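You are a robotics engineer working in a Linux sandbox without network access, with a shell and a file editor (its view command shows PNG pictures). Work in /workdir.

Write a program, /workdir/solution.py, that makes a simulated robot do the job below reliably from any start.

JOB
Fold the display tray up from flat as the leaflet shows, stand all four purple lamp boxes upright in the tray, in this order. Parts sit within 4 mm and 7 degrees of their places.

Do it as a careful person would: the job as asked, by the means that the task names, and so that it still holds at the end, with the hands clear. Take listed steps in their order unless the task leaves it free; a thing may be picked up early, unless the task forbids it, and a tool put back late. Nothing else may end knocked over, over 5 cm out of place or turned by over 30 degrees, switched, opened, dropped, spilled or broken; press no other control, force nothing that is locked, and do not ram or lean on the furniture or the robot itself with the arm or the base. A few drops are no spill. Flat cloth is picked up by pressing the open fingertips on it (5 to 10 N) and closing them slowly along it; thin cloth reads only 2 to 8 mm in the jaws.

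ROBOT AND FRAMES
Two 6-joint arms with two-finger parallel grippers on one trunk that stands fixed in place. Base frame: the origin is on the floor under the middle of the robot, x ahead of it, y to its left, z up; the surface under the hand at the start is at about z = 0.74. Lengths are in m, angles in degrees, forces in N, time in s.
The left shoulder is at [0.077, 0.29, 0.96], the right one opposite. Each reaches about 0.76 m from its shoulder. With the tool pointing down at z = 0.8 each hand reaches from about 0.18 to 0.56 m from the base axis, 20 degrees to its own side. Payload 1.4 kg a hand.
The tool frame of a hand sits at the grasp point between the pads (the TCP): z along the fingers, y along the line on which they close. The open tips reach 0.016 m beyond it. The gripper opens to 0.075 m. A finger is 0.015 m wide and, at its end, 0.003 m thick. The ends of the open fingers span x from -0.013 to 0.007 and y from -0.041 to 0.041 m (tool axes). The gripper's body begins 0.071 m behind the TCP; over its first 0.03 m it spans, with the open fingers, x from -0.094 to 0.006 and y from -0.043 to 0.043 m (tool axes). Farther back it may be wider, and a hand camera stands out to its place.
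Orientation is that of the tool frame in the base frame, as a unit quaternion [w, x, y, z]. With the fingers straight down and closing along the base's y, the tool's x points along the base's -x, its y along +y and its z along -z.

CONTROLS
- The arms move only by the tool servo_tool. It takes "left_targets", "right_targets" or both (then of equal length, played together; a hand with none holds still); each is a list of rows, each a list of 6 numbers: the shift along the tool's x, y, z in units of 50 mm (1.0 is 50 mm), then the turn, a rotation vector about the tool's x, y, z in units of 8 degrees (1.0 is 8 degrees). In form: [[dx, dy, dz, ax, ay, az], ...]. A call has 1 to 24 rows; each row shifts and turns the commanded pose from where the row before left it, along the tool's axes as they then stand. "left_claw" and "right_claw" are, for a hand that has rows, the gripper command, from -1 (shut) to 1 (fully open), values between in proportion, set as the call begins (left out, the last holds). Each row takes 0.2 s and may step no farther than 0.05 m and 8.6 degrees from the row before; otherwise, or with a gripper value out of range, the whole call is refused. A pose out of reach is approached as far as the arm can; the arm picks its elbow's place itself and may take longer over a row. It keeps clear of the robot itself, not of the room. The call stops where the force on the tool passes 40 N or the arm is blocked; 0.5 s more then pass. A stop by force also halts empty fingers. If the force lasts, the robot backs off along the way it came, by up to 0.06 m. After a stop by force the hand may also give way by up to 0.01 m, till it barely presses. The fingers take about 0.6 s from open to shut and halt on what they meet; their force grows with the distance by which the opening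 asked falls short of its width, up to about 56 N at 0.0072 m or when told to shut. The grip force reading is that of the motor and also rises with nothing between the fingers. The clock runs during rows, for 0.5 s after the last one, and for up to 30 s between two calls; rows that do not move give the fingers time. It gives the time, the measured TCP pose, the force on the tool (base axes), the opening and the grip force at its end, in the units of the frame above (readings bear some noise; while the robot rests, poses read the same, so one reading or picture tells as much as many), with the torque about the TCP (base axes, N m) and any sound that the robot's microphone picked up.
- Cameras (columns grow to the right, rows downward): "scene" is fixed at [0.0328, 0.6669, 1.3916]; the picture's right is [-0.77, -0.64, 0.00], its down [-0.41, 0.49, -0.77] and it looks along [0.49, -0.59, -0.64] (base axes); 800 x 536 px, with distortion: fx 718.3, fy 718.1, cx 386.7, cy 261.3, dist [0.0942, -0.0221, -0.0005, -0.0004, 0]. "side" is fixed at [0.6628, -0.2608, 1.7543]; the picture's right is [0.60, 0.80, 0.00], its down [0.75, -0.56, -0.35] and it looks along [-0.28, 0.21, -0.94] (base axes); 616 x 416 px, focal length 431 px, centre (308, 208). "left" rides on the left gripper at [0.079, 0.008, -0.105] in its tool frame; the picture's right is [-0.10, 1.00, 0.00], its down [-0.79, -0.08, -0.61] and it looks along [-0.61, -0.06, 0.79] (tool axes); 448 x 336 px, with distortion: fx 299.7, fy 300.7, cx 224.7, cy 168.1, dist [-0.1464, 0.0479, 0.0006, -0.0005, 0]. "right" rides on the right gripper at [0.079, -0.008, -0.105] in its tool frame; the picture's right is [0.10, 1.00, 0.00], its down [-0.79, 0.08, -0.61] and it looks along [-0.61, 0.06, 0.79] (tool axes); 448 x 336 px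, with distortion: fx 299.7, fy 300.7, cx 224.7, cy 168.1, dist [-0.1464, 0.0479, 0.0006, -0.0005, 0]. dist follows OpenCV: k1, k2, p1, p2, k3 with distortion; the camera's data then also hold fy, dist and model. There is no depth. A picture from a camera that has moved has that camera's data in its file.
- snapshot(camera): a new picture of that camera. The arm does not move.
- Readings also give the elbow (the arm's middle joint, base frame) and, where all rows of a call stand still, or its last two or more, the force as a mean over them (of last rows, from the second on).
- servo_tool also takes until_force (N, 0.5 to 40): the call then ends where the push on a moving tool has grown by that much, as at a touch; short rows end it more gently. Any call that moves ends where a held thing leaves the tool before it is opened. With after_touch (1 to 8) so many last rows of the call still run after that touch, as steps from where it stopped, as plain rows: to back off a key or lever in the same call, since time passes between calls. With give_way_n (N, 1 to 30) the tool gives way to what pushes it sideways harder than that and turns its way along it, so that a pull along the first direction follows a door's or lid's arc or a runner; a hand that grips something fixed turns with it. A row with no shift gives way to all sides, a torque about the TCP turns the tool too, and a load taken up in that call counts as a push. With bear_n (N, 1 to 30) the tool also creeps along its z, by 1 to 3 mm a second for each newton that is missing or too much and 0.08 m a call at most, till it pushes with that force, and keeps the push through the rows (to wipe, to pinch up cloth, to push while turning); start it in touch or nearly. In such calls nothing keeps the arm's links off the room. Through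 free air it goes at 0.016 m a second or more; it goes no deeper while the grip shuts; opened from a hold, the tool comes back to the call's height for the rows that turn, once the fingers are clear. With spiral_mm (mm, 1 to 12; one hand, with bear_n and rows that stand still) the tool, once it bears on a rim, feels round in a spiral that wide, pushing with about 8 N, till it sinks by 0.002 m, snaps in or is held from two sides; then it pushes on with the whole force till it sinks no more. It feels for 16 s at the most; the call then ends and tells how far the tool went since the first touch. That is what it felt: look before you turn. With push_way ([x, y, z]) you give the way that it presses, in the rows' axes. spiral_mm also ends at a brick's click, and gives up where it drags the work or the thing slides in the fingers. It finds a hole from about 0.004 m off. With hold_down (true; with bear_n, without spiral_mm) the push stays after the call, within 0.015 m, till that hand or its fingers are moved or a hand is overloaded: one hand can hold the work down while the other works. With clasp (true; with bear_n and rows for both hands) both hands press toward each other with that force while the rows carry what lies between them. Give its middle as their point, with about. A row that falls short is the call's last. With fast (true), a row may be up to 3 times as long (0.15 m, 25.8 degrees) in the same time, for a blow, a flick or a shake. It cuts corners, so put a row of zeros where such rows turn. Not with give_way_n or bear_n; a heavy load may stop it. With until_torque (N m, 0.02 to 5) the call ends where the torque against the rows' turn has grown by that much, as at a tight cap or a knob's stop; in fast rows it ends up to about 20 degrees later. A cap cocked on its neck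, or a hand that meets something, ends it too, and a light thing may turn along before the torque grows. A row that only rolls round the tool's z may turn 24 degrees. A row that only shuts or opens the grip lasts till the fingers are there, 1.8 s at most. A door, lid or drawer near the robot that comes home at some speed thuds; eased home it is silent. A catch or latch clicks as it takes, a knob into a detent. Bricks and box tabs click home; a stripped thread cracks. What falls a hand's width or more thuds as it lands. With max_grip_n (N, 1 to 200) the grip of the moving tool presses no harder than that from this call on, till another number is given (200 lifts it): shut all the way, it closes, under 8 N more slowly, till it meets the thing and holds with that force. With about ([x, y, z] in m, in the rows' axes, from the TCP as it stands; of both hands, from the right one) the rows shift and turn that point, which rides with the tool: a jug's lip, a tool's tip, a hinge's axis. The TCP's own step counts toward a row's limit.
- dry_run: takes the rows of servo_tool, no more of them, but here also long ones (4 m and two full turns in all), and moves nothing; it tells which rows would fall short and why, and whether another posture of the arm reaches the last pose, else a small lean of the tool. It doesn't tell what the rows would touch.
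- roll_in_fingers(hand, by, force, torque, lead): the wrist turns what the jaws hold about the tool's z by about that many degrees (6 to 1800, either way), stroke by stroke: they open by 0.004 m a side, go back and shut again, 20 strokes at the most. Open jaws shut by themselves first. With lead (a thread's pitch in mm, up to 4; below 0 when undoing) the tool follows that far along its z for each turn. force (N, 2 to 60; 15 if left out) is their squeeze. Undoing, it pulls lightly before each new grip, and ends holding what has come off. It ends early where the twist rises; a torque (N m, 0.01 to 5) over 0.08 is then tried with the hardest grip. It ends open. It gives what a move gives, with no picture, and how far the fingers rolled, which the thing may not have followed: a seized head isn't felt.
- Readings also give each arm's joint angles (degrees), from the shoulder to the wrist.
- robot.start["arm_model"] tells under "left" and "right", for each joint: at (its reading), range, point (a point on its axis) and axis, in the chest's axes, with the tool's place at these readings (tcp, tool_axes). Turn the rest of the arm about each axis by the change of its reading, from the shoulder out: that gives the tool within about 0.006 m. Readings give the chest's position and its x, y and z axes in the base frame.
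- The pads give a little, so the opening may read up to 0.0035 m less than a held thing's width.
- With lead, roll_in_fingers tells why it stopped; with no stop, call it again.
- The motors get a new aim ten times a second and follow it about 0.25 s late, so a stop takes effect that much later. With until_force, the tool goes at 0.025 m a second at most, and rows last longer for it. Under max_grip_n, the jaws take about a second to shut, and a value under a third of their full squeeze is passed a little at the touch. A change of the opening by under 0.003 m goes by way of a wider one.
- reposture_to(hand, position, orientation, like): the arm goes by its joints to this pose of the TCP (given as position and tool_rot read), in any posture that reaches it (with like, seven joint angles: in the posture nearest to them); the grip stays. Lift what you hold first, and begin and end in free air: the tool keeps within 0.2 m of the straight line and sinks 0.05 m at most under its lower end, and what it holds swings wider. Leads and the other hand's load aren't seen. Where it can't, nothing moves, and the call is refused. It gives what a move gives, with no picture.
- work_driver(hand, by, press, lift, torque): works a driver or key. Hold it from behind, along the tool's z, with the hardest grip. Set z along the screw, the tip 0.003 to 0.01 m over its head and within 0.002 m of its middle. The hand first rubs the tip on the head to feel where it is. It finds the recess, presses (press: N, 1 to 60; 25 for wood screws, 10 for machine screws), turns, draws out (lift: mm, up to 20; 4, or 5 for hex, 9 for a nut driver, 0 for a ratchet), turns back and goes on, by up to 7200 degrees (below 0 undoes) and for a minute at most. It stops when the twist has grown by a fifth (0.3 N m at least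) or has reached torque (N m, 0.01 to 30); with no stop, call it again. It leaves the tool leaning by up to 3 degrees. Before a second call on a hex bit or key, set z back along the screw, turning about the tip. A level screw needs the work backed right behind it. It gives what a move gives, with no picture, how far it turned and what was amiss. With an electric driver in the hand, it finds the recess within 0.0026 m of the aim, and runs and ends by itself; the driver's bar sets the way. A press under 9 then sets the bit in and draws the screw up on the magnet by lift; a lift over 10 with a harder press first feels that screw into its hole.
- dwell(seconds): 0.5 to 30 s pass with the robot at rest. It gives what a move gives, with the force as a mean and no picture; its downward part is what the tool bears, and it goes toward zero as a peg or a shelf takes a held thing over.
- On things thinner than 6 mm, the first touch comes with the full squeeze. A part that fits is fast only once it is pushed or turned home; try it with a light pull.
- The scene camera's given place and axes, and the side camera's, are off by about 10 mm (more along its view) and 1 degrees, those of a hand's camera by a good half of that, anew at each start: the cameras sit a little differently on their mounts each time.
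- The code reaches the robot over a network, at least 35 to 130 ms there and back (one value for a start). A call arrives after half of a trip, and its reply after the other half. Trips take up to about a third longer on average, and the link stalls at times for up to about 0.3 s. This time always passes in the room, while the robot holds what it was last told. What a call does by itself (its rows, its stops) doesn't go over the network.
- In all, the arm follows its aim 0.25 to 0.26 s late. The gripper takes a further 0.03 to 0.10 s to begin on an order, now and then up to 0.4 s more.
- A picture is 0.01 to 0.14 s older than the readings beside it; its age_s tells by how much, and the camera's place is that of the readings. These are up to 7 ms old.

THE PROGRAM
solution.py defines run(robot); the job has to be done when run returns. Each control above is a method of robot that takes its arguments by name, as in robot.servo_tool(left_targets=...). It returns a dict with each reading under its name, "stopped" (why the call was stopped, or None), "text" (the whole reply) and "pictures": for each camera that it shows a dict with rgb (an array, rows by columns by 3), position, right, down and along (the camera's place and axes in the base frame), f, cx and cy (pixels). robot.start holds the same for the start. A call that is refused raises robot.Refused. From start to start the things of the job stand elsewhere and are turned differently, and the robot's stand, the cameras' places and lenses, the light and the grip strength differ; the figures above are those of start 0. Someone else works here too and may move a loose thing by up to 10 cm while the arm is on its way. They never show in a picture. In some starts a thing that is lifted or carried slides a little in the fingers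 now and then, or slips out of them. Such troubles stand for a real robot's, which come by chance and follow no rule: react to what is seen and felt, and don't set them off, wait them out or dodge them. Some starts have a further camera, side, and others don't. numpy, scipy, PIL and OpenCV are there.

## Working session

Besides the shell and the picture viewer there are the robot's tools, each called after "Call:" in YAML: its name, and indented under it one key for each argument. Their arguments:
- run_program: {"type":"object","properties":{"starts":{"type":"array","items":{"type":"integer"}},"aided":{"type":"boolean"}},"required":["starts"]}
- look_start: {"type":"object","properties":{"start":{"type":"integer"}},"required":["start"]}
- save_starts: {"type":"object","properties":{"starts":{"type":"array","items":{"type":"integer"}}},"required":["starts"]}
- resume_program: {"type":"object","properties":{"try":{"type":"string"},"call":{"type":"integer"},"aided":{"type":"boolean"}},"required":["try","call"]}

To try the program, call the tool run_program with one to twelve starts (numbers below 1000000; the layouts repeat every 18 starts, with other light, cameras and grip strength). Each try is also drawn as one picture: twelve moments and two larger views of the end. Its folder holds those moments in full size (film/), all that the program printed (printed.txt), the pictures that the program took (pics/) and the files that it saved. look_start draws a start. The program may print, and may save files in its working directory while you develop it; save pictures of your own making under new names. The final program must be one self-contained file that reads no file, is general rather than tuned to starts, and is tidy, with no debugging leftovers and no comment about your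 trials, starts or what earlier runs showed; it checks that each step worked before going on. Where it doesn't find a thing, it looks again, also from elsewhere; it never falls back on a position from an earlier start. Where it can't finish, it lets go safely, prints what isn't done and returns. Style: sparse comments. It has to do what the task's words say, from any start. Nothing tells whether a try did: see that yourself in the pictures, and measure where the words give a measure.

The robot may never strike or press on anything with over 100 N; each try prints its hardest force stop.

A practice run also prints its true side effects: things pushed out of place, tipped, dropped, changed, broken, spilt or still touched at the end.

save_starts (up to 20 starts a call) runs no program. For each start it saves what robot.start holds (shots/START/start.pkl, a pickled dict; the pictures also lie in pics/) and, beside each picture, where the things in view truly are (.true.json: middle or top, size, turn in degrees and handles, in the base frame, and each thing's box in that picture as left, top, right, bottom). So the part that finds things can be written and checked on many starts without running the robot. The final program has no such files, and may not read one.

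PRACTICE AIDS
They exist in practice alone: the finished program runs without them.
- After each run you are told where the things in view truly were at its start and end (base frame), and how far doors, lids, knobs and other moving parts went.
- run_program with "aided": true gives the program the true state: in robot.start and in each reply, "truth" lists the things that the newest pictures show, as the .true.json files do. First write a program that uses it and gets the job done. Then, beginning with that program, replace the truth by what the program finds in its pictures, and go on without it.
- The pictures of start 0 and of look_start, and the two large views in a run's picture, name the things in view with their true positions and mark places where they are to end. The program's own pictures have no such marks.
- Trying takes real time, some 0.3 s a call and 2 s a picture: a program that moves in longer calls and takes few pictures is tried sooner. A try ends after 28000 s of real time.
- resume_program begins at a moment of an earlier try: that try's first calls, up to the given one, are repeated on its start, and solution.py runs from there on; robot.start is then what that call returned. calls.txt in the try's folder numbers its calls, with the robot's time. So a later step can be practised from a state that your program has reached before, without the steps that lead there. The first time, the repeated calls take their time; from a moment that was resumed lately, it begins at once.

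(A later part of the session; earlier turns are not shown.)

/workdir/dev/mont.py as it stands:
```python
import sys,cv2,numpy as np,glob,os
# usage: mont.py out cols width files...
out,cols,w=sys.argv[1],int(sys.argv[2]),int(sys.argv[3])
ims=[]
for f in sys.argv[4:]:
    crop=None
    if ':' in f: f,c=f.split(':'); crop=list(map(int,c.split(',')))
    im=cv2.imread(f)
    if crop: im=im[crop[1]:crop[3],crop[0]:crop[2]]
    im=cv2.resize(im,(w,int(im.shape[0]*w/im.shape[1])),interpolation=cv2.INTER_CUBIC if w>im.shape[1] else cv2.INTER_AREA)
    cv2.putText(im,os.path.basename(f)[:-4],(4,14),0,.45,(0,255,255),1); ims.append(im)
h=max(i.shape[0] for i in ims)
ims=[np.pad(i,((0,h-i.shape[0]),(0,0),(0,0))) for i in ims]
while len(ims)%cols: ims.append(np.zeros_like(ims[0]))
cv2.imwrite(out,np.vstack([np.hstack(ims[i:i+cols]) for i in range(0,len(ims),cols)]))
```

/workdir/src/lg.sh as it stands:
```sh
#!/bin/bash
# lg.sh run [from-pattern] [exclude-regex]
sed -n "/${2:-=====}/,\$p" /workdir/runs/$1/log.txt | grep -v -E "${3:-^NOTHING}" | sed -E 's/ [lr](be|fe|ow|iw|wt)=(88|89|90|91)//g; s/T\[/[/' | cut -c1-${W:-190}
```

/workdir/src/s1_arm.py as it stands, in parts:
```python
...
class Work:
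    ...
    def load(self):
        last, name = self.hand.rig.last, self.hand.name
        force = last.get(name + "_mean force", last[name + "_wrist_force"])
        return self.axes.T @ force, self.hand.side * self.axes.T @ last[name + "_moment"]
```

```bash
cd /workdir/src; W=170 bash lg.sh 045_start3 "raising the front" | head -120
```

```text
77/127 ===== raising the front wall |  [0.527, 0.013, -1, 0] [-0.   0.6  0.6  2.5  0.6  0.1  0.3  0.3  0. ] [ 0.   0.2 -0.3  1.5 -2.6 -1.  -0.1 -0.4 -0.3]
79/133 drag [array([ 2., -1., -4.]), array([-1., -0.,  1.])] [array([ -1.898, -14.92 , -14.417]), array([  2.788, -19.87 ,  15.809])] {1: 1, -1: 1} |  [0.527, 0.013, -1, 
80/138 drag [array([-0.,  5., -2.]), array([-2., -9.,  1.])] |  [0.457, 0.001, 12, 0]
81/138 drag [array([-3.,  4., -2.]), array([-3., -8.,  1.])] |  [0.456, 0.0, 13, 0]
85/148 fit l sur 8 hits 145 sh 0.97  [0.458 0.006 19.1] |  [0.456, 0.0, 13, 0]
88/152 land l [-72.5  93.2   3.6] F [ -2   3 -12] w 70.0 lean -2.4 sh -0.9 |  [0.456, 0.0, 13, 0]
94/157 cl l [-70.1  93.7   1.5] F [  1   0 -11] w 54.1 level 1.8 lean 0.7 sh -0.2 |  [0.456, 0.0, 13, 0]
98/166 sq l [-66.   92.9  -0.5] F [  1   0 -20] w 0.0 lean 0.9 sh -0.3 |  [0.456, 0.0, 13, 0]
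99/167 rock l [-62.6  94.3  -0.4] F [  2  -2 -20] w 0.0 |  [0.456, 0.0, 13, 0]
103/172 fit l sur 17 hits 132 sh 0.98  [0.462 0.009 19.1] |  [0.457, 0.0, 13, 0]
106/177 land l [-73.   93.9   4.2] F [ -1   1 -14] w 72.3 lean -2.6 sh -0.9 |  [0.457, 0.0, 13, 0]
111/181 cl l [-71.1  94.2   2.5] F [  0   1 -10] w 54.8 level 1.8 lean 0.8 sh 0.0 |  [0.457, 0.0, 13, 0]
116/191 sq l [-65.5  93.4   0.1] F [  1   1 -21] w 0.0 lean 1.1 sh 2.2 |  [0.457, 0.0, 13, 0]
117/192 rock l [-62.3  95.    0.5] F [  3  -2 -21] w 0.0 |  [0.457, 0.0, 13, 0]
121/197 fit l sur 13 hits 143 sh 0.99 fw=2 [0.461 0.008 19.2] |  [0.457, 0.0, 13, 0]
124/202 land l [-72.9  90.8   4.4] F [ -2   1 -14] w 69.6 lean -2.5 sh -0.9 |  [0.457, 0.0, 13, 0]
129/206 cl l [-71.   90.9   2.6] F [  1   0 -12] w 54.1 level 1.2 lean 0.8 sh -0.4 |  [0.457, 0.0, 13, 0]
135/216 sq l [-66.5  90.5   0.8] F [  1   1 -21] w 0.0 lean 1.2 sh 1.3 |  [0.457, 0.0, 13, 0]
136/217 rock l [-63.6  91.7   1. ] F [  3  -2 -20] w 0.0 |  [0.457, 0.0, 13, 0]
140/222 fit l sur 12 hits 142 sh 0.98 fw=3 [0.461 0.008 19.1] |  [0.457, 0.0, 13, 0]
143/227 land l [-73.2  90.5   4.8] F [  0   0 -12] w 70.0 lean -2.3 sh -0.9 |  [0.457, 0.0, 13, 0]
149/232 cl l [-73.3  90.1   3. ] F [ -1   4 -11] w 54.5 level 1.2 lean 0.8 sh -0.5 |  [0.457, 0.0, 13, 0]
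155/242 sq l [-68.1  90.2   0.9] F [  1   0 -22] w 0.0 lean 1.3 sh 0.3 |  [0.457, 0.0, 13, 0]
156/243 rock l [-65.   91.5   1.3] F [  1   2 -20] w 0.0 |  [0.457, 0.0, 13, 0]
160/248 fit l sur 12 hits 144 sh 0.98 fw=3 [0.461 0.007 18.9] |  [0.458, 0.0, 13, 0]
163/253 land l [-71.   93.    4.7] F [  2  -3 -14] w 69.3 lean -2.3 sh -0.6 |  [0.458, 0.0, 13, 0]
170/259 cl l [-68.7  93.2   2.9] F [  3  -2 -12] w 54.1 level 1.8 lean 0.9 sh 0.1 |  [0.458, 0.0, 13, 0]
175/268 sq l [-63.2  91.9   0.8] F [  1   1 -22] w 0.0 lean 1.1 sh 0.8 |  [0.458, 0.0, 13, 0]
176/270 rock l [-60.4  93.1   1.2] F [  3  -2 -22] w 0.0 |  [0.458, 0.0, 13, 0]
180/274 fit l sur 12 hits 133 sh 0.97 fw=3 [0.462 0.007 18.6] |  [0.459, 0.0, 12, 0]
183/280 land l [-71.   92.8   5. ] F [ -1   1 -14] w 69.3 lean -2.6 sh -0.9 |  [0.459, 0.0, 12, 0]
189/284 cl l [-69.8  93.8   2.9] F [  2  -1 -12] w 54.8 level 1.8 lean 1.1 sh -0.2 |  [0.459, 0.0, 12, 0]
194/294 sq l [-64.4  92.4   1.2] F [  1   1 -22] w 0.0 lean 1.3 sh 2.7 |  [0.459, 0.0, 12, 0]
195/295 rock l [-61.7  93.5   1.5] F [  4  -2 -21] w 0.0 |  [0.459, 0.0, 12, 0]
199/300 fit l sur 11 hits 138 sh 0.96 fw=4 [0.461 0.007 18.6] |  [0.459, 0.0, 12, 0]
202/305 land l [-74.   89.9   5.1] F [ -1   2 -15] w 69.3 lean -2.4 sh -0.9 |  [0.459, 0.0, 12, 0]
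208/310 cl l [-72.8  89.8   3.4] F [  1  -1 -14] w 55.1 level 1.8 lean 1.1 sh -0.0 |  [0.459, 0.0, 12, 0]
212/319 sq l [-69.6  89.2   1.1] F [  1   1 -22] w 0.0 lean 1.5 sh 1.6 |  [0.459, 0.0, 12, 0]
213/320 rock l [-66.9  90.2   2.2] F [  3  -3 -22] w 0.0 |  [0.459, 0.0, 12, 0]
217/325 fit l sur 11 hits 138 sh 0.96 fw=3 [0.461 0.007 18.4] |  [0.459, 0.0, 12, 0]
220/330 land l [-72.9  91.1   5.1] F [  0   0 -14] w 69.6 lean -2.3 sh -0.8 |  [0.459, 0.0, 12, 0]
225/334 cl l [-70.4  90.5   3.2] F [ -1   2 -13] w 54.1 level 1.8 lean 1.2 sh -0.3 |  [0.459, 0.0, 12, 0]
230/344   STOP stopped in row 1 (left hand): the force on the tool passed its limit at 40 N (the readings are from after the stop); the commanded pose is now the mea
230/344 sq l [-63.5  89.7   6.2] F [  1   1 -23] w 0.0 lean 1.0 sh 0.3 |  [0.459, 0.0, 12, 0]
231/345 rock l [-61.5  90.9   1.5] F [  4  -2 -24] w 0.0 |  [0.459, 0.0, 12, 0]
236/351 fit l sur 11 hits 137 sh 0.99 fw=4 [0.461 0.007 18.4] |  [0.459, 0.0, 12, 0]
239/356 land l [-74.8  90.8   3. ] F [ -1   1 -14] w 69.6 lean -2.2 sh -0.9 |  [0.459, 0.0, 12, 0]
242/359 cl l [-75.7  91.    2.5] F [  2  -1 -12] w 54.8 level -0.6 lean -0.5 sh 0.7 |  [0.464, 0.0, 12, 0]
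246/367 sq l [-76.8  91.3  -0.1] F [  3  -1 -21] w 54.5 lean -1.1 sh 0.8 |  [0.464, 0.0, 12, 0]
247/368 rock l [-74.4  91.6   8.5] F [  4  -1 -21] w 54.1 | fw=16 [0.464, 0.0, 12, 0]
248/371 rock l [-55.7  89.5  10.6] F [  1  -2 -21] w 22.4 | fw=5 [0.464, 0.0, 12, 0]
253/376 fit l sur 4 hits 139 sh 0.94 fw=10 [0.465 0.008 18.3] | fw=6 [0.463, 0.0, 12, 0]
255/380 land l [-75.4  87.5   6.8] F [ 2 -2 -7] w 71.6 | fw=6 [0.463, 0.0, 12, 0]
256/386 close l [-78.5  82.7  14.8] F [  3  -1 -13] w 14.5 | fw=14 [0.487, 0.002, 14, 0]
257/389 held l [-60.   88.8  14.3] F [ 4 -2 -1] w 0.0 lean 36.4 | fw=6 [0.506, 0.0, 8, 0]
262/395 fit l sur 4 hits 185 sh 0.97 MOVED fw=6 [0.516 0.011 10.6] | fw=5 [0.515, -0.002, 4, 0]
265/402 drag [array([-2., -1., -0.]), array([ 2., -2.,  5.])] [array([ -0.629,  -4.974, -14.414]), array([  2.909, -19.858,  16.5  ])] {1: 1, -1: 1} | fw=5 [0.515, -0.002
266/406 drag [array([1., 3., 0.]), array([ 5., -3.,  4.])] | fw=5 [0.474, -0.018, 17, 0]
267/407 drag [array([1., 2., 0.]), array([ 1., -2.,  4.])] | fw=5 [0.474, -0.018, 17, 0]
271/416 fit l sur 1 hits 128 sh 0.98 fw=7 [0.475 -0.010 23.0] | fw=5 [0.473, -0.018, 17, 0]
273/422 drag [array([-0., -2., -1.]), array([ 1., -1.,  4.])] [array([  0.   ,   0.   , -17.146]), array([  2.933, -19.856,  16.632])] {1: 1, -1: 1} | fw=5 [0.473, -0.018
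274/424 drag [array([11., -1., -0.]), array([ 6., -2.,  4.])] | fw=5 [0.469, -0.016, 17, 0]
275/425 drag [array([ 3.,  2., -0.]), array([-1., -1.,  4.])] | fw=5 [0.468, -0.015, 16, 0]
279/434 fit l sur 1 hits 132 sh 0.98 fw=7 [0.470 -0.007 22.3] | fw=5 [0.468, -0.015, 16, 0]
281/440 drag [array([ 0., -2., -1.]), array([ 2., -0.,  4.])] [array([  0.   ,   0.   , -17.008]), array([  2.962, -19.853,  16.796])] {1: 1, -1: 1} | fw=5 [0.468, -0.015
282/442 drag [array([ 8.,  1., -1.]), array([ 7., -2.,  4.])] | fw=5 [0.464, -0.013, 16, 0]
283/444 drag [array([ 6., -1., -0.]), array([-1., -0.,  4.])] | fw=5 [0.463, -0.013, 16, 0]
287/453 fit l sur 0 hits 137 sh 0.98 fw=7 [0.466 -0.006 21.5] | fw=5 [0.463, -0.013, 16, 0]
290/458 land l [-74.4  89.9   4.9] F [ -3   4 -10] w 70.0 lean -2.2 sh -1.0 | fw=5 [0.463, -0.013, 16, 6]
296/463 cl l [-72.5  91.    3.5] F [  1  -1 -11] w 54.5 level 1.2 lean 0.8 sh 0.0 |  [0.462, -0.013, 15, 1]
301/472   STOP stopped in row 1 (left hand): the force on the tool passed its limit at 40 N (the readings are from after the stop); the commanded pose is now the mea
301/472 sq l [-67.4  90.2   5.9] F [  1   1 -21] w 0.0 lean 0.9 sh 3.2 | fw=4 [0.462, -0.013, 15, 2]
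302/473 rock l [-65.7  91.3   1.2] F [  3  -2 -24] w 0.0 | fw=4 [0.462, -0.013, 15, 4]
307/479 fit l sur 6 hits 132 sh 0.98 fw=7 [0.464 -0.005 21.4] | fw=4 [0.462, -0.013, 15, 0]
309/483 land l [-75.   88.6   6.2] F [  2  -4 -10] w 71.9 | fw=5 [0.462, -0.013, 15, 0]
310/484 close l [-78.5  87.2   7.7] F [ 1 -1 -8] w 0.0 | fw=6 [0.48, -0.01, 15, 6]
314/489 fit l sur 6 hits 153 sh 0.97 fw=7 [0.482 0.000 20.8] | fw=5 [0.48, -0.01, 15, 0]
314/489 ===== end | fw=5 [0.48, -0.01, 15, 0] [-0.1  0.7 -0.6  2.8  0.9  0.3  0.7  0.3  0. ] [ 0.   0.2 -0.3  1.5 -2.6 -1.  -0.1 -0.4 -0.2]
```

View /workdir/runs/045_start3/film.png

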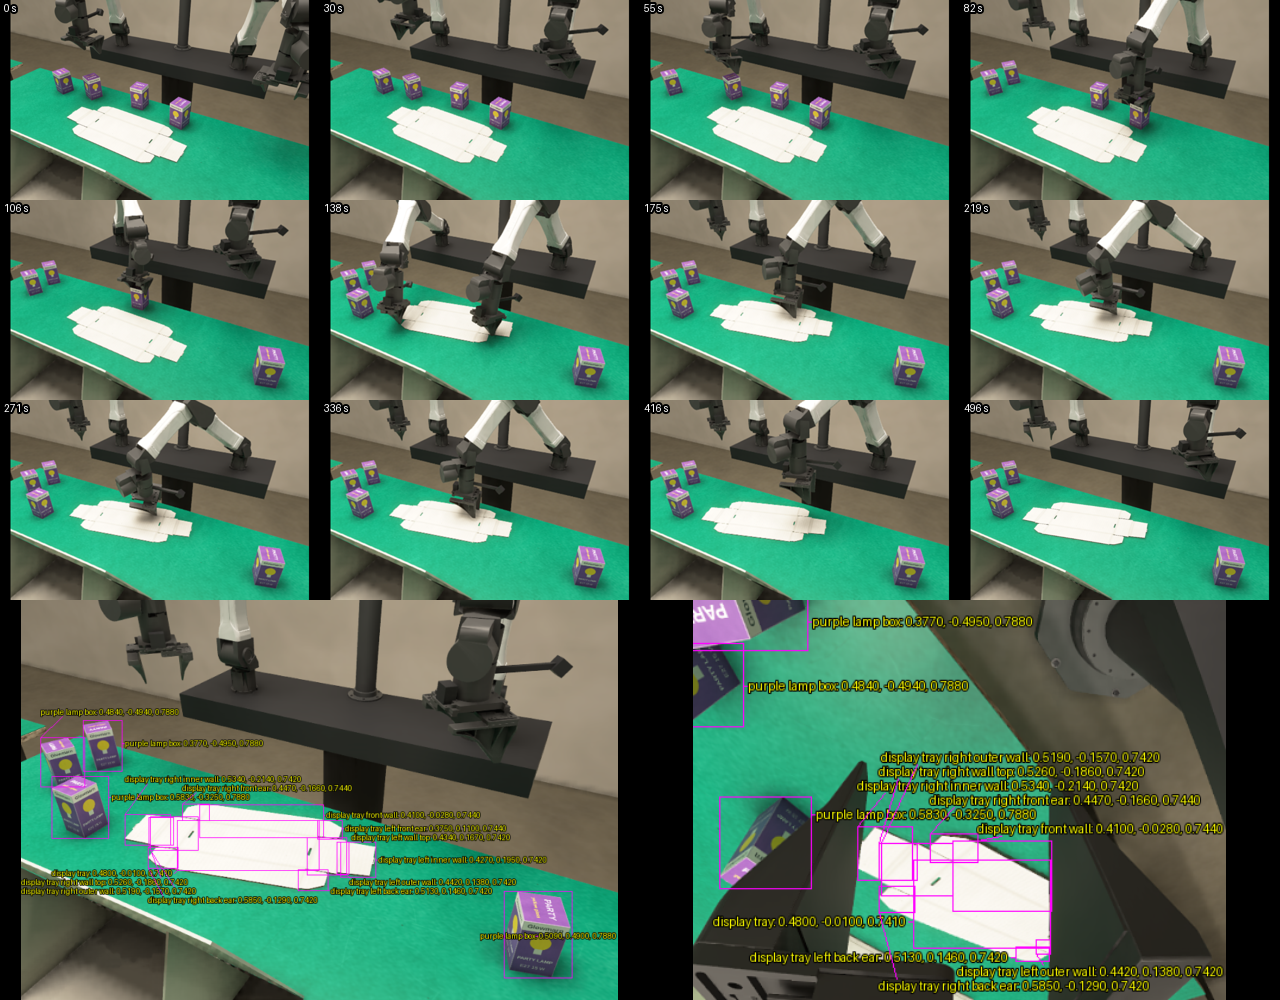

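```bash
cd /workdir/src; for s in 1 4 5 7; do echo "#### $s"; sed -n '/raising the front/,/turning in/p' ../runs/045_start$s/log.txt | grep -v -E "drag|land|fit|dry" | sed -E 's/T\[/[/; s/ +/ /g' | cut -c1-125; done
```

```text
#### 1
81/128 ===== raising the front wall | [0.39, -0.09, -11, 0] [-1.2 0.2 -0.5 -0.6 1. -0.8 0.1 -0.5 -0.3] [ 0.4 -0. -0.4 1.2 -2.
96/156 cl l [-70.6 92.8 2. ] F [ 1 1 -9] w 54.7 level -0.6 lean -1.8 sh 1.1 | [0.364, 0.004, 5, 0]
98/162 sq l [-70.8 93.3 1.5] F [ 2 0 -21] w 54.3 lean -1.7 sh 1.0 | [0.364, 0.004, 5, 0]
99/166 rock l [-51.2 92.2 4.4] F [ -2 -2 -17] w 11.8 | [0.364, 0.004, 5, 0]
110/179 cl l [-71.2 92.6 2.3] F [ 2 0 -12] w 54.7 level -0.6 lean -1.9 sh 1.0 | [0.365, 0.004, 5, 0]
112/186 sq l [-71.4 93.2 1.9] F [ 2 1 -21] w 54.3 lean -1.8 sh 1.0 | [0.365, 0.004, 5, 0]
113/187 rock l [-68.9 93.5 9.3] F [ 2 0 -22] w 51.1 | [0.365, 0.004, 5, 0]
114/189 rock l [-52.3 93. 9.9] F [ -1 -1 -21] w 20.2 | [0.365, 0.004, 5, 0]
125/203 cl l [-71.9 92. 2.9] F [ 1 0 -10] w 54.6 level -1.2 lean -1.8 sh 0.7 | [0.368, 0.004, 4, 0]
127/210 sq l [-72.1 92.6 2. ] F [ 1 1 -22] w 54.2 lean -1.8 sh 0.8 | [0.368, 0.004, 4, 0]
128/211 rock l [-68.6 92.8 9. ] F [ 2 -1 -22] w 48.5 | [0.368, 0.004, 4, 0]
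129/213 rock l [-50.1 91.7 7.7] F [ -1 -1 -20] w 9.7 | [0.368, 0.004, 4, 0]
141/227 cl l [-70.4 91.8 2.8] F [ 1 -1 -10] w 54.5 level -0.6 lean -1.6 sh 0.6 | [0.37, 0.004, 4, 0]
143/234 sq l [-70.3 92.7 1.8] F [ 2 0 -21] w 54.1 lean -1.7 sh 1.0 | [0.37, 0.004, 4, 0]
144/235 rock l [-66.2 92.9 9.2] F [ 4 -1 -22] w 47.5 | [0.37, 0.004, 4, 0]
145/237 rock l [-50.6 91.8 9.6] F [ 1 -2 -20] w 16.5 | [0.37, 0.004, 4, 0]
156/251 cl l [-71.1 91.4 2.7] F [ 0 0 -11] w 54.9 level -1.2 lean -1.7 sh 0.9 | [0.372, 0.004, 3, 0]
159/258 sq l [-71.1 92.2 1.8] F [ 1 0 -22] w 54.3 lean -1.5 sh 0.8 | [0.372, 0.004, 3, 0]
160/260 rock l [-69.5 92.5 9.9] F [ 5 0 -23] w 54.0 | fw=16 [0.372, 0.004, 3, 0]
161/262 rock l [-50.9 91.1 9.7] F [ -1 -1 -20] w 16.3 | [0.372, 0.004, 3, 0]
180/292 cl l [-69.8 91.4 2.8] F [ 1 0 -10] w 54.6 level -0.6 lean -1.7 sh 1.0 | [0.365, 0.002, 7, 0]
182/299 sq l [-70. 92.1 2.2] F [ 3 0 -22] w 54.2 lean -1.5 sh 1.1 | [0.365, 0.002, 7, 0]
183/300 rock l [-67.5 92.3 9.8] F [ 3 -1 -22] w 51.0 | [0.365, 0.002, 7, 0]
184/303 rock l [-46.4 91.5 7.3] F [ 0 -1 -20] w 7.2 | [0.365, 0.002, 7, 0]
195/316 cl l [-70.8 92.1 3.1] F [ 1 0 -12] w 54.7 level -0.6 lean -1.3 sh 0.8 | [0.367, 0.003, 7, 0]
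197/323 sq l [-71.2 92.7 2.3] F [ 1 0 -22] w 54.3 lean -1.3 sh 1.0 | [0.367, 0.003, 7, 0]
198/326 rock l [-54.5 91.5 6.3] F [ -4 0 -19] w 18.1 | [0.367, 0.003, 7, 0]
208/339 cl l [-70.3 92.3 2.9] F [ 1 0 -12] w 54.6 level -0.6 lean -1.3 sh 0.8 | [0.369, 0.003, 6, 0]
210/346 sq l [-70.3 92.6 2.2] F [ 1 1 -22] w 54.1 lean -1.3 sh 0.8 | [0.369, 0.003, 6, 0]
211/347 rock l [-69.1 92.8 10.4] F [ 4 -1 -22] w 53.6 | fw=17 [0.369, 0.003, 6, 0]
212/349 rock l [-53. 92. 12.3] F [ 1 -1 -21] w 23.3 | fw=2 [0.369, 0.003, 6, 0]
220/360 close l [-77.2 90.4 6.1] F [ 1 -1 -7] w 0.0 | fw=3 [0.375, 0.002, 5, 3]
230/373 cl l [-70.2 92.3 3.2] F [ 0 1 -11] w 54.7 level -0.6 lean -0.9 sh 0.9 | fw=3 [0.373, 0.002, 6, 0]
232/380 sq l [-70.2 93.2 2.4] F [ 1 1 -21] w 54.3 lean -1.0 sh 0.9 | fw=3 [0.373, 0.002, 6, 0]
233/381 rock l [-68.8 93. 10.8] F [ 4 -1 -20] w 53.7 | fw=19 [0.373, 0.002, 6, 0]
234/383 rock l [-63.8 93.4 21.4] F [ 4 -1 -23] w 49.1 | fw=42 [0.373, 0.002, 6, 0]
242/398 close l [-74. 87.9 19.7] F [ 5 -4 -22] w 20.9 | fw=35 [0.381, 0.001, 7, 0]
243/401 held l [-24.7 89.3 40.6] F [ -2 -2 -11] w 2.1 lean 30.7 | fw=118 [0.381, 0.001, 7, 0]
250/411 close l [-41.3 86.1 28.6] F [ 2 -1 -2] w 2.1 | fw=88 [0.384, -0.004, 7, 1]
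250/411 REACH -3 left ['at', 'swing', 'overfold'] [-22. 73. 55. 89. -45. 66.]
252/434 held l [-23. 87.9 18.3] F [ 4 -2 -11] w 2.1 lean 50.8 | fw=140 lfe=-8 rfe=-8 [0.384, -0.004, 7, 0]
257/441 ===== raising the back wall | fw=84 [0.382, -0.002, 8, 0] [-1.3 0.3 -0.9 -0.4 0.8 -0.8 0.1 -0.4 -0.3] [ 0.3 -0. -0.4 
261/447 hold l [-46.9 35.2 21.4] F [ 3 -2 -1] w 2.1 | fw=89 [0.381, -0.004, 8, 0]
265/453 released l [-46.7 67.2 119.5] F [2 0 2] w 44.6 | fw=84 [0.371, 0.004, 1, 0]
272/462 cl l [70.5 92.1 1.9] F [ -2 1 -11] w 55.6 level -1.8 lean -2.9 sh 1.0 | fw=84 [0.371, 0.004, 1, 0]
274/469 sq l [67.5 91.8 0.3] F [ -4 2 -22] w 55.3 lean -3.0 sh 1.0 | fw=84 [0.371, 0.004, 1, 0]
275/470 rock l [66.1 90.8 8.3] F [ -3 3 -20] w 52.1 | fw=84 [0.371, 0.004, 1, 0]
276/472 rock l [46.3 93. 4.9] F [ -1 1 -17] w 17.5 | fw=84 [0.371, 0.004, 1, 0]
286/485 cl l [69.6 91.9 2.1] F [ -1 -1 -11] w 54.5 level -1.8 lean -2.9 sh 0.8 | fw=83 [0.369, 0.004, 1, 0]
288/492 sq l [68.1 92.6 0.4] F [ -4 2 -22] w 54.1 lean -2.9 sh 0.9 | fw=83 [0.368, 0.004, 1, 0]
289/494 rock l [67.4 91.1 8.5] F [ -1 1 -21] w 53.8 | bw=12 fw=83 [0.368, 0.004, 1, 0]
290/495 rock l [47.5 93.1 5.2] F [ 0 1 -18] w 16.0 | fw=83 [0.368, 0.004, 1, 0]
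300/509 cl l [69.3 91.7 1.8] F [ 1 -1 -11] w 54.9 level -1.8 lean -2.7 sh 0.8 | fw=83 [0.367, 0.003, 2, 0]
302/516 sq l [68.7 92.4 0.7] F [ -3 1 -22] w 54.3 lean -2.8 sh 0.8 | fw=83 [0.367, 0.003, 2, 0]
303/517 rock l [65.2 91.5 7.4] F [ -3 1 -21] w 51.2 | fw=83 [0.367, 0.003, 2, 0]
304/519 rock l [45.2 93.5 3.5] F [ 0 1 -18] w 8.8 | fw=83 [0.367, 0.003, 2, 0]
314/532 cl l [70.2 90.3 2. ] F [ 2 -2 -11] w 54.9 level -1.8 lean -3.1 sh 0.4 | fw=83 [0.366, 0.003, 2, 0]
316/539 sq l [68.2 89.3 0.6] F [ -2 1 -22] w 54.3 lean -3.2 sh 0.8 | fw=83 [0.366, 0.003, 2, 0]
317/540 rock l [67.5 88.9 8.1] F [ -2 2 -21] w 54.0 | bw=17 fw=83 [0.366, 0.003, 2, 0]
318/542 rock l [51. 92.5 8.2] F [ 0 1 -19] w 29.0 | fw=83 [0.366, 0.003, 2, 0]
328/555 cl l [70.3 90.4 2.1] F [ 2 0 -11] w 54.2 level -1.8 lean -3.0 sh -0.0 | bw=2 fw=83 [0.364, 0.002, 2, 0]
331/562 sq l [68.5 89.6 0.8] F [ -3 1 -22] w 53.8 lean -2.7 sh 0.9 | fw=83 [0.364, 0.002, 2, 0]
332/564 rock l [67. 88.9 8.3] F [ -2 0 -22] w 53.3 | bw=18 fw=83 [0.364, 0.002, 2, 0]
333/565 rock l [54.2 92.3 10.4] F [ -1 1 -19] w 33.9 | bw=8 fw=83 [0.364, 0.002, 2, 0]
341/577 close l [77.4 85.7 1.5] F [-1 0 -6] w 0.0 | bw=8 fw=82 [0.347, -0.003, 6, 0]
349/588 hold l [-47. 35.1 20. ] F [1 0 0] w 2.1 | bw=8 fw=89 [0.306, -0.023, 20, 0]
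353/595 released l [-46.5 65.9 118.8] F [ 2 -1 1] w 45.1 | bw=8 fw=84 [0.369, 0.005, 1, 0]
360/604 cl l [70.9 90.2 2.6] F [ 0 -1 -10] w 54.2 level -1.8 lean -3.0 sh -0.1 | bw=8 fw=84 [0.37, 0.005, 0, 0]
362/611 sq l [68.6 90.4 0.5] F [ -4 2 -22] w 54.0 lean -3.1 sh 0.9 | bw=8 fw=84 [0.37, 0.005, 0, 0]
363/612 rock l [67.8 88.4 8.5] F [ -2 1 -21] w 53.2 | bw=25 fw=84 [0.37, 0.005, 0, 0]
364/614 rock l [61.5 90.6 14.9] F [ -4 1 -18] w 48.9 | bw=47 fw=84 [0.37, 0.005, 0, 0]
372/625 close l [50.3 87.1 33.2] F [ 1 0 -16] w 2.3 | bw=81 fw=83 [0.367, 0.005, 0, 0]
374/631 held l [22.6 85.4 24.6] F [ 3 -1 -11] w 2.1 lean 41.7 | bw=132 fw=83 [0.367, 0.005, 0, 0]
381/642 close l [52.8 90.3 26.1] F [-4 1 -2] w 2.1 | bw=91 fw=83 [0.375, 0.004, 1, 0]
383/665 held l [28.7 89.5 23.7] F [ 1 -2 -19] w 2.1 lean 50.0 | bw=134 fw=81 [0.368, 0.005, 0, 6]
388/672 ===== turning in the ears | bw=80 fw=81 [0.365, 0.005, 0, 0] [-1.2 0.1 -0.7 -0.6 1.1 -1. 0.1 -0.5 -0.3] [ 0.4 -0. -0.
#### 4
51/83 ===== raising the front wall | [0.45, -0.003, 17, 0] [-0. 0.1 -0.3 2.9 0.5 2. -0.2 -0.3 0.3] [ 1.3 -0. 0.2 2.1 -2.6 -0.
65/109 cl l [-71.1 93. 2.1] F [ 1 1 -12] w 54.2 level -1.2 lean -1.8 sh 0.5 | [0.405, -0.004, 9, 0]
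67/116 sq l [-72. 93.4 0.2] F [ 2 1 -21] w 53.4 lean -1.6 sh 0.7 | [0.405, -0.003, 9, 0]
68/118 rock l [-69.9 93.8 7.5] F [ 4 -1 -22] w 52.8 | fw=16 [0.405, -0.003, 9, 0]
69/120 rock l [-64.3 94.7 16.9] F [ 3 -1 -22] w 49.3 | fw=38 [0.405, -0.003, 9, 0]
77/130 close l [-71.7 84.8 19. ] F [ 4 -5 -18] w 19.4 | fw=36 [0.417, -0.006, 9, 0]
78/133 held l [-21.7 85.7 38.6] F [ -2 -3 -12] w 2.0 lean 28.6 | fw=117 [0.417, -0.007, 9, 0]
85/143 close l [-43.5 87.4 25.2] F [ 2 -1 -2] w 2.0 | fw=89 [0.419, -0.012, 8, 0]
85/143 REACH -5 left ['at', 'swing', 'overfold'] [-20. 77. 48. 91. -46. 64.]
86/145 STOP stopped in row 9 (left hand): the force on the tool passed its limit at 40 N (the readings are from after the sto
87/166 held l [-21.7 84. 20.4] F [-3 2 -1] w 2.0 lean 47.9 | fw=136 lfe=-2 rfe=-2 [0.427, -0.015, 9, 0]
93/173 ===== raising the back wall | fw=80 [0.424, -0.016, 7, 0] [-0. 0.1 -0.2 2.8 0.4 2. -0.2 -0.3 0.3] [ 1.3 -0. 0.2 2.1 -2
97/179 hold l [-48.7 35.3 19.2] F [1 0 0] w 2.0 | fw=89 [0.423, -0.016, 7, 0]
101/184 released l [-46.7 68.2 117.2] F [1 0 2] w 44.7 | fw=80 [0.384, -0.005, -1, 0]
108/193 cl l [70.5 91.9 0.8] F [ 2 -2 -12] w 53.9 level -1.8 lean -2.4 sh 0.9 | fw=80 [0.383, -0.005, -1, 0]
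110/200 sq l [69.1 90.8 -1.7] F [ -4 2 -21] w 53.6 lean -2.8 sh 1.1 | fw=80 [0.383, -0.005, -1, 0]
111/201 rock l [66.8 89.9 6.2] F [ -3 1 -21] w 53.1 | bw=17 fw=80 [0.383, -0.005, -1, 0]
112/203 rock l [56.7 91. 9.6] F [ -3 1 -18] w 43.5 | bw=14 fw=80 [0.383, -0.005, -1, 0]
120/214 close l [71.5 84.8 22.8] F [ 0 0 -12] w 15.4 | bw=41 fw=80 [0.377, -0.006, -1, 0]
121/216 held l [40.3 83. 34.9] F [ 5 0 -13] w 2.0 lean 33.0 | bw=123 fw=79 [0.398, -0.008, -2, 0]
128/225 close l [49.8 88.8 28.8] F [-3 2 -2] w 2.0 | bw=91 fw=79 [0.405, -0.01, 0, 0]
130/248 held l [26.2 86.5 21. ] F [ 0 -1 -16] w 2.0 lean 49.7 | bw=136 fw=76 lbe=-3 rbe=-2 [0.404, -0.01, 0, 4]
135/255 ===== turning in the ears | bw=81 fw=76 [0.402, -0.01, 0, 0] [-0. 0.2 -0.2 2.9 0.4 2. -0.2 -0.3 0.3] [ 1.3 -0. 0.2 2.
#### 5
79/123 ===== raising the front wall | [0.367, -0.108, 41, 0] [ 0.3 0.1 -0.2 -1.1 -0.5 -1.6 0.6 -0. -0.3] [-1. -0. -0.4 0.5 -0
80/125 EXTRA left hand out of reach, approached as far as the arm can row 5 (row 5: the arm would meet the robot's body; shor
95/150 cl l [-71.5 90.5 2.1] F [ 0 1 -9] w 54.7 level -1.2 lean -1.9 sh 0.9 | [0.349, 0.003, 6, 0]
97/157 sq l [-71.8 90.8 1.4] F [ 2 0 -21] w 54.1 lean -1.9 sh 0.9 | [0.349, 0.003, 6, 0]
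98/158 rock l [-70. 91.7 8.5] F [ 2 -1 -20] w 53.7 | bw=16 [0.349, 0.003, 6, 0]
99/160 rock l [-63.7 93.1 14.8] F [ 3 -1 -21] w 44.2 | bw=14 [0.349, 0.003, 6, 2]
107/176 close l [-73.8 86.4 16.4] F [ 5 -5 -21] w 22.8 | bw=26 [0.356, 0.002, 9, 0]
108/179 held l [-20.8 90. 41.6] F [ -6 -6 -14] w 2.0 lean 28.9 | bw=117 [0.356, 0.001, 9, 0]
115/188 close l [-37.4 83.7 34.4] F [ 0 0 -5] w 2.0 | bw=89 [0.365, -0.004, 9, 1]
117/212 held l [-14.3 84.8 19.6] F [ 3 -3 -10] w 2.0 lean 49.3 | bw=140 lbe=-8 rbe=-8 [0.365, -0.006, 9, 0]
122/218 ===== raising the back wall | bw=84 [0.359, -0.005, 9, 0] [ 0.5 0.1 -0.6 -1. -0.9 -1.4 0.3 0. -0.3] [-1.1 -0. -0.4 0.
126/224 hold l [-45.6 35.2 21.7] F [ 2 -2 -1] w 2.0 | bw=90 [0.357, -0.006, 10, 0]
130/229 released l [-49. 65.9 120.9] F [2 0 3] w 45.2 | bw=84 [0.362, 0.003, 1, 0]
137/238 cl l [70.7 91.6 2.1] F [ 1 0 -11] w 55.1 level -1.8 lean -2.4 sh 0.8 | bw=83 [0.361, 0.003, 1, 0]
139/245 sq l [68.2 91.8 0. ] F [ -4 2 -22] w 55.1 lean -2.7 sh 0.9 | bw=83 [0.361, 0.003, 1, 0]
140/248 rock l [59.1 90.5 5.7] F [ -1 0 -21] w 31.3 | bw=83 [0.361, 0.003, 1, 0]
149/259 cl l [69.2 92. 2.6] F [ -1 0 -12] w 55.4 level -1.8 lean -2.1 sh 0.7 | bw=83 fw=2 [0.359, 0.002, 1, 0]
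151/266 sq l [68.1 92.2 1.1] F [ -3 2 -22] w 55.1 lean -2.2 sh 0.8 | bw=83 fw=2 [0.359, 0.002, 1, 0]
152/268 rock l [66.5 90.9 8.9] F [ -2 1 -21] w 53.4 | bw=83 fw=18 [0.358, 0.002, 1, 0]
153/270 rock l [59.8 91.6 15.4] F [ -3 1 -20] w 49.6 | bw=83 fw=40 [0.358, 0.002, 1, 0]
161/280 close l [71.6 86.1 27.6] F [ 0 0 -14] w 12.9 | bw=83 fw=50 [0.353, 0.002, 1, 0]
162/283 held l [26.1 85.1 36. ] F [ 11 1 -14] w 2.0 lean 31.2 | bw=83 fw=120 [0.352, 0.002, 1, 0]
169/292 close l [50.3 89.3 31. ] F [-2 1 -2] w 2.0 | bw=83 fw=91 [0.368, 0.001, 4, 0]
171/315 held l [24.4 86.3 28.5] F [ 1 0 -20] w 2.0 lean 50.9 | bw=82 fw=134 rfe=-2 [0.361, 0.001, 2, 7]
176/321 ===== turning in the ears | bw=82 fw=80 [0.357, 0.003, 3, 0] [ 0.5 0.1 -0.6 -1. -0.8 -1.5 0.3 0. -0.3] [-1.1 -0. -0.4
#### 7
64/101 ===== raising the front wall | [0.512, -0.013, 0, 0] [ 0.3 0.2 -0. 3.4 2.8 -0.4 0.2 -0.3 -0.1] [ 1.4 0.1 -0.4 -0.2 0.2
78/128 cl l [-72.6 90.8 2.8] F [ 1 0 -12] w 55.4 level -1.2 lean -2.0 sh 0.7 | [0.464, -0.006, 17, 0]
81/135 sq l [-73.2 91.3 0.4] F [ 1 0 -21] w 54.8 lean -1.8 sh 0.4 | [0.464, -0.006, 17, 0]
82/137 rock l [-70.9 91.8 7.6] F [ 3 -1 -20] w 54.4 | fw=16 [0.464, -0.006, 17, 0]
83/138 rock l [-57. 91.4 11.6] F [ 2 -2 -21] w 35.1 | fw=7 [0.464, -0.006, 17, 0]
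91/154 close l [-74.6 86.2 18.4] F [ 5 -4 -16] w 17.4 | fw=25 [0.48, -0.005, 18, 0]
92/156 held l [-37.2 85.5 48. ] F [ 0 -3 -13] w 5.7 lean 31.5 | fw=91 [0.48, -0.005, 18, 0]
100/167 close l [-63. 86.3 7. ] F [-1 -1 -7] w 2.1 | fw=85 [0.476, -0.008, 19, 0]
102/173 held l [-54. 87.8 18.9] F [ 4 -2 -12] w 2.3 lean 41.7 | bw=9 fw=120 [0.478, -0.008, 18, 9]
109/183 close l [-45.4 86.6 27.3] F [ 1 -1 -2] w 2.1 | fw=88 [0.481, -0.011, 18, 1]
109/183 REACH -12 left ['at', 'swing', 'overfold'] [-16. 88. 23. 99. -49. 56.]
111/186 STOP stopped (left hand): the force on the tool passed its limit at 45 N (the readings are from after the stop); the 
111/186 held l [15.9 41.7 40.7] F [ 32 -18 -24] w 2.1 lean 43.4 | fw=134 lbe=2 lfe=-2 [0.527, -0.025, 25, 4]
119/198 EXTRA left hand out of reach, approached as far as the arm can row 2 (row 2: joint 4 at its end (1 is at the shoulder
123/202 released l [-47.4 65.9 114.6] F [0 1 1] w 44.3 | fw=58 [0.516, -0.036, 29, 0]
129/210 hold l [-47.6 30.8 23.1] F [ 2 -3 -1] w 2.1 | fw=89 [0.52, -0.037, 29, 0]
133/217 released l [-49.8 66.3 117.9] F [-3 4 1] w 45.1 | fw=74 [0.469, -0.01, 19, 0]
137/222 close l [-46.6 90. 26.6] F [ 2 -1 -1] w 2.1 | fw=90 [0.471, -0.012, 18, 1]
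137/222 REACH -4 left ['at', 'swing', 'overfold'] [-17. 81. 38. 90. -50. 55.]
139/245 held l [-13.9 77.5 14.2] F [ 19 -9 -15] w 2.1 lean 47.6 | fw=137 lfe=-4 rfe=-4 [0.495, -0.016, 22, 0]
144/252 ===== raising the back wall | fw=81 [0.479, -0.01, 19, 0] [ 0.4 0.4 -0.2 3.6 2.5 -0.3 0.2 -0.3 -0.1] [ 1.4 0.1 -0.4 -
148/258 hold l [-47.5 34.5 19.5] F [ 2 -2 -1] w 2.1 | fw=89 [0.479, -0.01, 20, 1]
152/264 released l [-45.8 66.5 116.4] F [1 0 3] w 45.4 | fw=81 [0.409, -0.009, -1, 0]
159/273 cl l [69.5 89.9 0.5] F [ 1 0 -11] w 54.2 level -1.8 lean -2.8 sh 1.0 | fw=81 [0.408, -0.01, -1, 0]
161/280 sq l [67.6 88.6 -2.3] F [ 0 -1 -21] w 54.0 lean -3.1 sh 1.0 | fw=81 [0.408, -0.01, -1, 0]
162/281 rock l [65.2 88.6 5.3] F [ -4 1 -20] w 53.6 | bw=17 fw=81 [0.408, -0.01, -1, 0]
163/283 rock l [45.8 91.7 3.9] F [ 1 1 -20] w 20.6 | fw=81 [0.408, -0.01, -1, 0]
173/295 cl l [70. 91.3 0.4] F [ 2 -1 -11] w 55.4 level -2.4 lean -3.2 sh 0.5 | fw=81 [0.406, -0.01, 0, 0]
175/302 sq l [69.2 90.5 -2.1] F [ -3 2 -21] w 54.8 lean -3.2 sh 1.0 | fw=81 [0.406, -0.01, 0, 0]
176/304 rock l [65.6 88.9 5.4] F [ -4 2 -21] w 54.4 | bw=16 fw=81 [0.406, -0.01, 0, 0]
177/306 rock l [54.5 89.7 8.1] F [ -1 1 -21] w 36.5 | bw=13 fw=81 [0.406, -0.01, 0, 3]
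185/317 close l [74.9 84.2 21.9] F [ 0 0 -12] w 15.5 | bw=40 fw=80 [0.404, -0.012, 0, 0]
186/319 held l [39.2 85.1 41.5] F [ 10 1 -22] w 6.9 lean 32.1 | bw=98 fw=80 [0.404, -0.012, 0, 0]
195/331 hold l [-46.7 34. 17.6] F [ 3 -2 -1] w 2.1 | bw=58 fw=88 [0.431, -0.013, 3, 1]
199/337 released l [-46.4 64.6 111.6] F [-4 3 2] w 45.4 | bw=58 fw=81 [0.409, -0.009, -1, 0]
203/342 close l [51. 89.6 27.4] F [-2 1 -2] w 2.1 | bw=90 fw=81 [0.415, -0.01, 0, 0]
205/365 held l [27.9 86.4 23.2] F [ 0 -1 -18] w 2.1 lean 49.8 | bw=135 fw=80 [0.413, -0.01, -1, 6]
210/371 ===== turning in the ears | bw=80 fw=80 [0.413, -0.01, -1, 0] [ 0.3 0.4 -0.2 3.9 2.6 -0.2 0.2 -0.3 -0.1] [ 1.4 0. -0.
```

```bash
cd /workdir/src; sed -n '/raising the front/,/land/p' ../runs/045_start1/log.txt | cut -c1-150; sed -n '/raising the front/,/land/p' ../runs/045_start3/log.txt | cut -c1-150; sed -n 80,90p ../runs/045_start1/calls.txt | cut -c1-200; cat t1.py | head -30; python3 - <<'E'
import pickle
s=pickle.load(open('/workdir/runs/045_start1/ck_raising_the_front.pkl','rb'))
print(s['truth']['front wall'], s['truth'][''], s['rest'])
E
```

```text
81/128 ===== raising the front wall |  T[0.39, -0.09, -11, 0] [-1.2  0.2 -0.5 -0.6  1.  -0.8  0.1 -0.5 -0.3] [ 0.4 -0.  -0.4  1.2 -2.  -0.9  0.3 -0.4 
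83/133 drag [array([-0., -0.,  1.]), array([1., 0., 1.])] [array([ -1.102,  -4.919, -25.236]), array([ 0.  ,  0.  , 12.99])] {1: 1, -1: 1} |  T[0.39, 
84/138 drag [array([10., -6.,  0.]), array([  0., -12.,   1.])] |  T[0.367, -0.011, 3, 0]
85/139 drag [array([3., 1., 0.]), array([2., 6., 2.])] |  T[0.363, 0.004, 5, 0]
89/147 fit l sur 1 hits 144 sh 0.99  [0.363 -0.001 4.5] |  T[0.363, 0.004, 5, 0]
92/152 land l [-73.7  92.4   2.3] F [ -2   2 -13] w 69.4 lean -2.3 sh -1.0 |  T[0.363, 0.004, 5, 0]
77/127 ===== raising the front wall |  T[0.527, 0.013, -1, 0] [-0.   0.6  0.6  2.5  0.6  0.1  0.3  0.3  0. ] [ 0.   0.2 -0.3  1.5 -2.6 -1.  -0.1 -0.4 
79/133 drag [array([ 2., -1., -4.]), array([-1., -0.,  1.])] [array([ -1.898, -14.92 , -14.417]), array([  2.788, -19.87 ,  15.809])] {1: 1, -1: 1} | 
80/138 drag [array([-0.,  5., -2.]), array([-2., -9.,  1.])] |  T[0.457, 0.001, 12, 0]
81/138 drag [array([-3.,  4., -2.]), array([-3., -8.,  1.])] |  T[0.456, 0.0, 13, 0]
85/148 fit l sur 8 hits 145 sh 0.97  [0.458 0.006 19.1] |  T[0.456, 0.0, 13, 0]
88/152 land l [-72.5  93.2   3.6] F [ -2   3 -12] w 70.0 lean -2.4 sh -0.9 |  T[0.456, 0.0, 13, 0]
80 127.6 s servo_tool
81 127.7 s snapshot
82 131.7 s servo_tool
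83 133.3 s servo_tool
84 137.7 s servo_tool
85 138.8 s servo_tool
86 141.0 s servo_tool
87 143.8 s servo_tool
88 147.0 s servo_tool
89 147.1 s snapshot
90 149.1 s servo_tool
import pickle,time
old={}; exec(open('../dev/lib1.py').read(),old)
exec(open('s1_arm.py').read()); exec(open('s2_see.py').read())
np.set_printoptions(precision=2,suppress=True,linewidth=200)
q=np.array([-20,50,80,40,-20,70.]); a=forward(1,q); b=old['forward'](1,q); print(np.abs(a[0]-b[0]).max(),np.abs(a[1]-b[1]).max(),solve(1,a))
_,ax,pv=chain(1,q); print(np.abs(np.cross(ax,a[0]-pv).T-old['jacobian'](1,*a)[:3]).max())
def trace(*a): print(*a)
def trace_fit(tr,view,state,surprise,hits,share,moved):
    print(view.hand.name,'sur %.0f hits %d share %.2f'%(surprise,hits,share),moved,'err',(state[18:20]-T[:2])*1000,(state[20]-T[2]).round(1),state[tr.slots[view.hand]])
class R_: pass
for st in (14,16):
    D=pickle.load(open('../runs/036_start%d/data.pkl'%st,'rb')); t=D['truth']['']; T=np.array([*t['centre'][:2],(t['yaw']+180)%180-90])
    rb=R_(); rb.start=D['start']; rig=Rig(rb); views=[]
    for s in D['shots']:
        h=getattr(rig,s['hand']); x,y,z,w=Rotation.from_matrix(s['pose'][1]).as_quat()
        rig.last={**rig.last,h.name+'_position':s['pose'][0],h.name+'_tool_rot':[w,x,y,z]}
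        if s['width']>.07: views.append(View(s['pic'],h))
    for h in rig.hands:
        own=[v for v in views if v.hand is h]; h.mount=find_mount(own); find_mount(own[:5]); find_mount(own[5:10])
    for v in views: v.settle()
    tr=Tray(rig.hands); t0=time.time(); f=[tr.discover(v) for v in views[:4]]; print(f,time.time()-t0)
    tr.state[18:21]=max(f,key=lambda e:e[0])[1]; t0=time.time()
    for v in views[::2]: v.settle(); tr.observe(v)
    print(time.time()-t0,tr.state[21:])
{'name': 'display tray front wall', 'centre': [0.318, -0.077, 0.741], 'moves': 'turns', 'axis': [0.18, 0.98, 0.0], 'pivot': [0.344, -0.082, 0.741], 'now': -0.0, 'shut_open': [90.0, 0.0]} {'name': 'display tray', 'centre': [0.39, -0.09, 0.741], 'size': [0.251, 0.093, 0.003], 'yaw': -101.0, 'tilt': 0, 'foot_top_z': [0.74, 0.743]} {'front_place': array([0.36, 0.  , 5.  ]), 'work_place': array([0.37, 0.  , 0.  ])}
```

```bash
cd /workdir; ls runs/045_start3/film runs/045_start3/pics | head -30; python3 dev/mont.py tmp/m.png 2 640 runs/045_start3/film/*07* runs/045_start1/film/*02* 2>&1 | tail -1
```

```text
runs/045_start3/film:
00_0s.png
01_30s.png
02_55s.png
03_82s.png
04_106s.png
05_138s.png
06_175s.png
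07_219s.png
08_271s.png
09_336s.png
10_416s.png
11_496s.png

runs/045_start3/pics:
000_left.json
000_left.png
000_right.json
000_right.png
000_scene.json
000_scene.png
000_side.json
000_side.png
004_left.json
004_left.png
006_right.json
006_right.png
008_left.json
008_left.png
009_right.json
```

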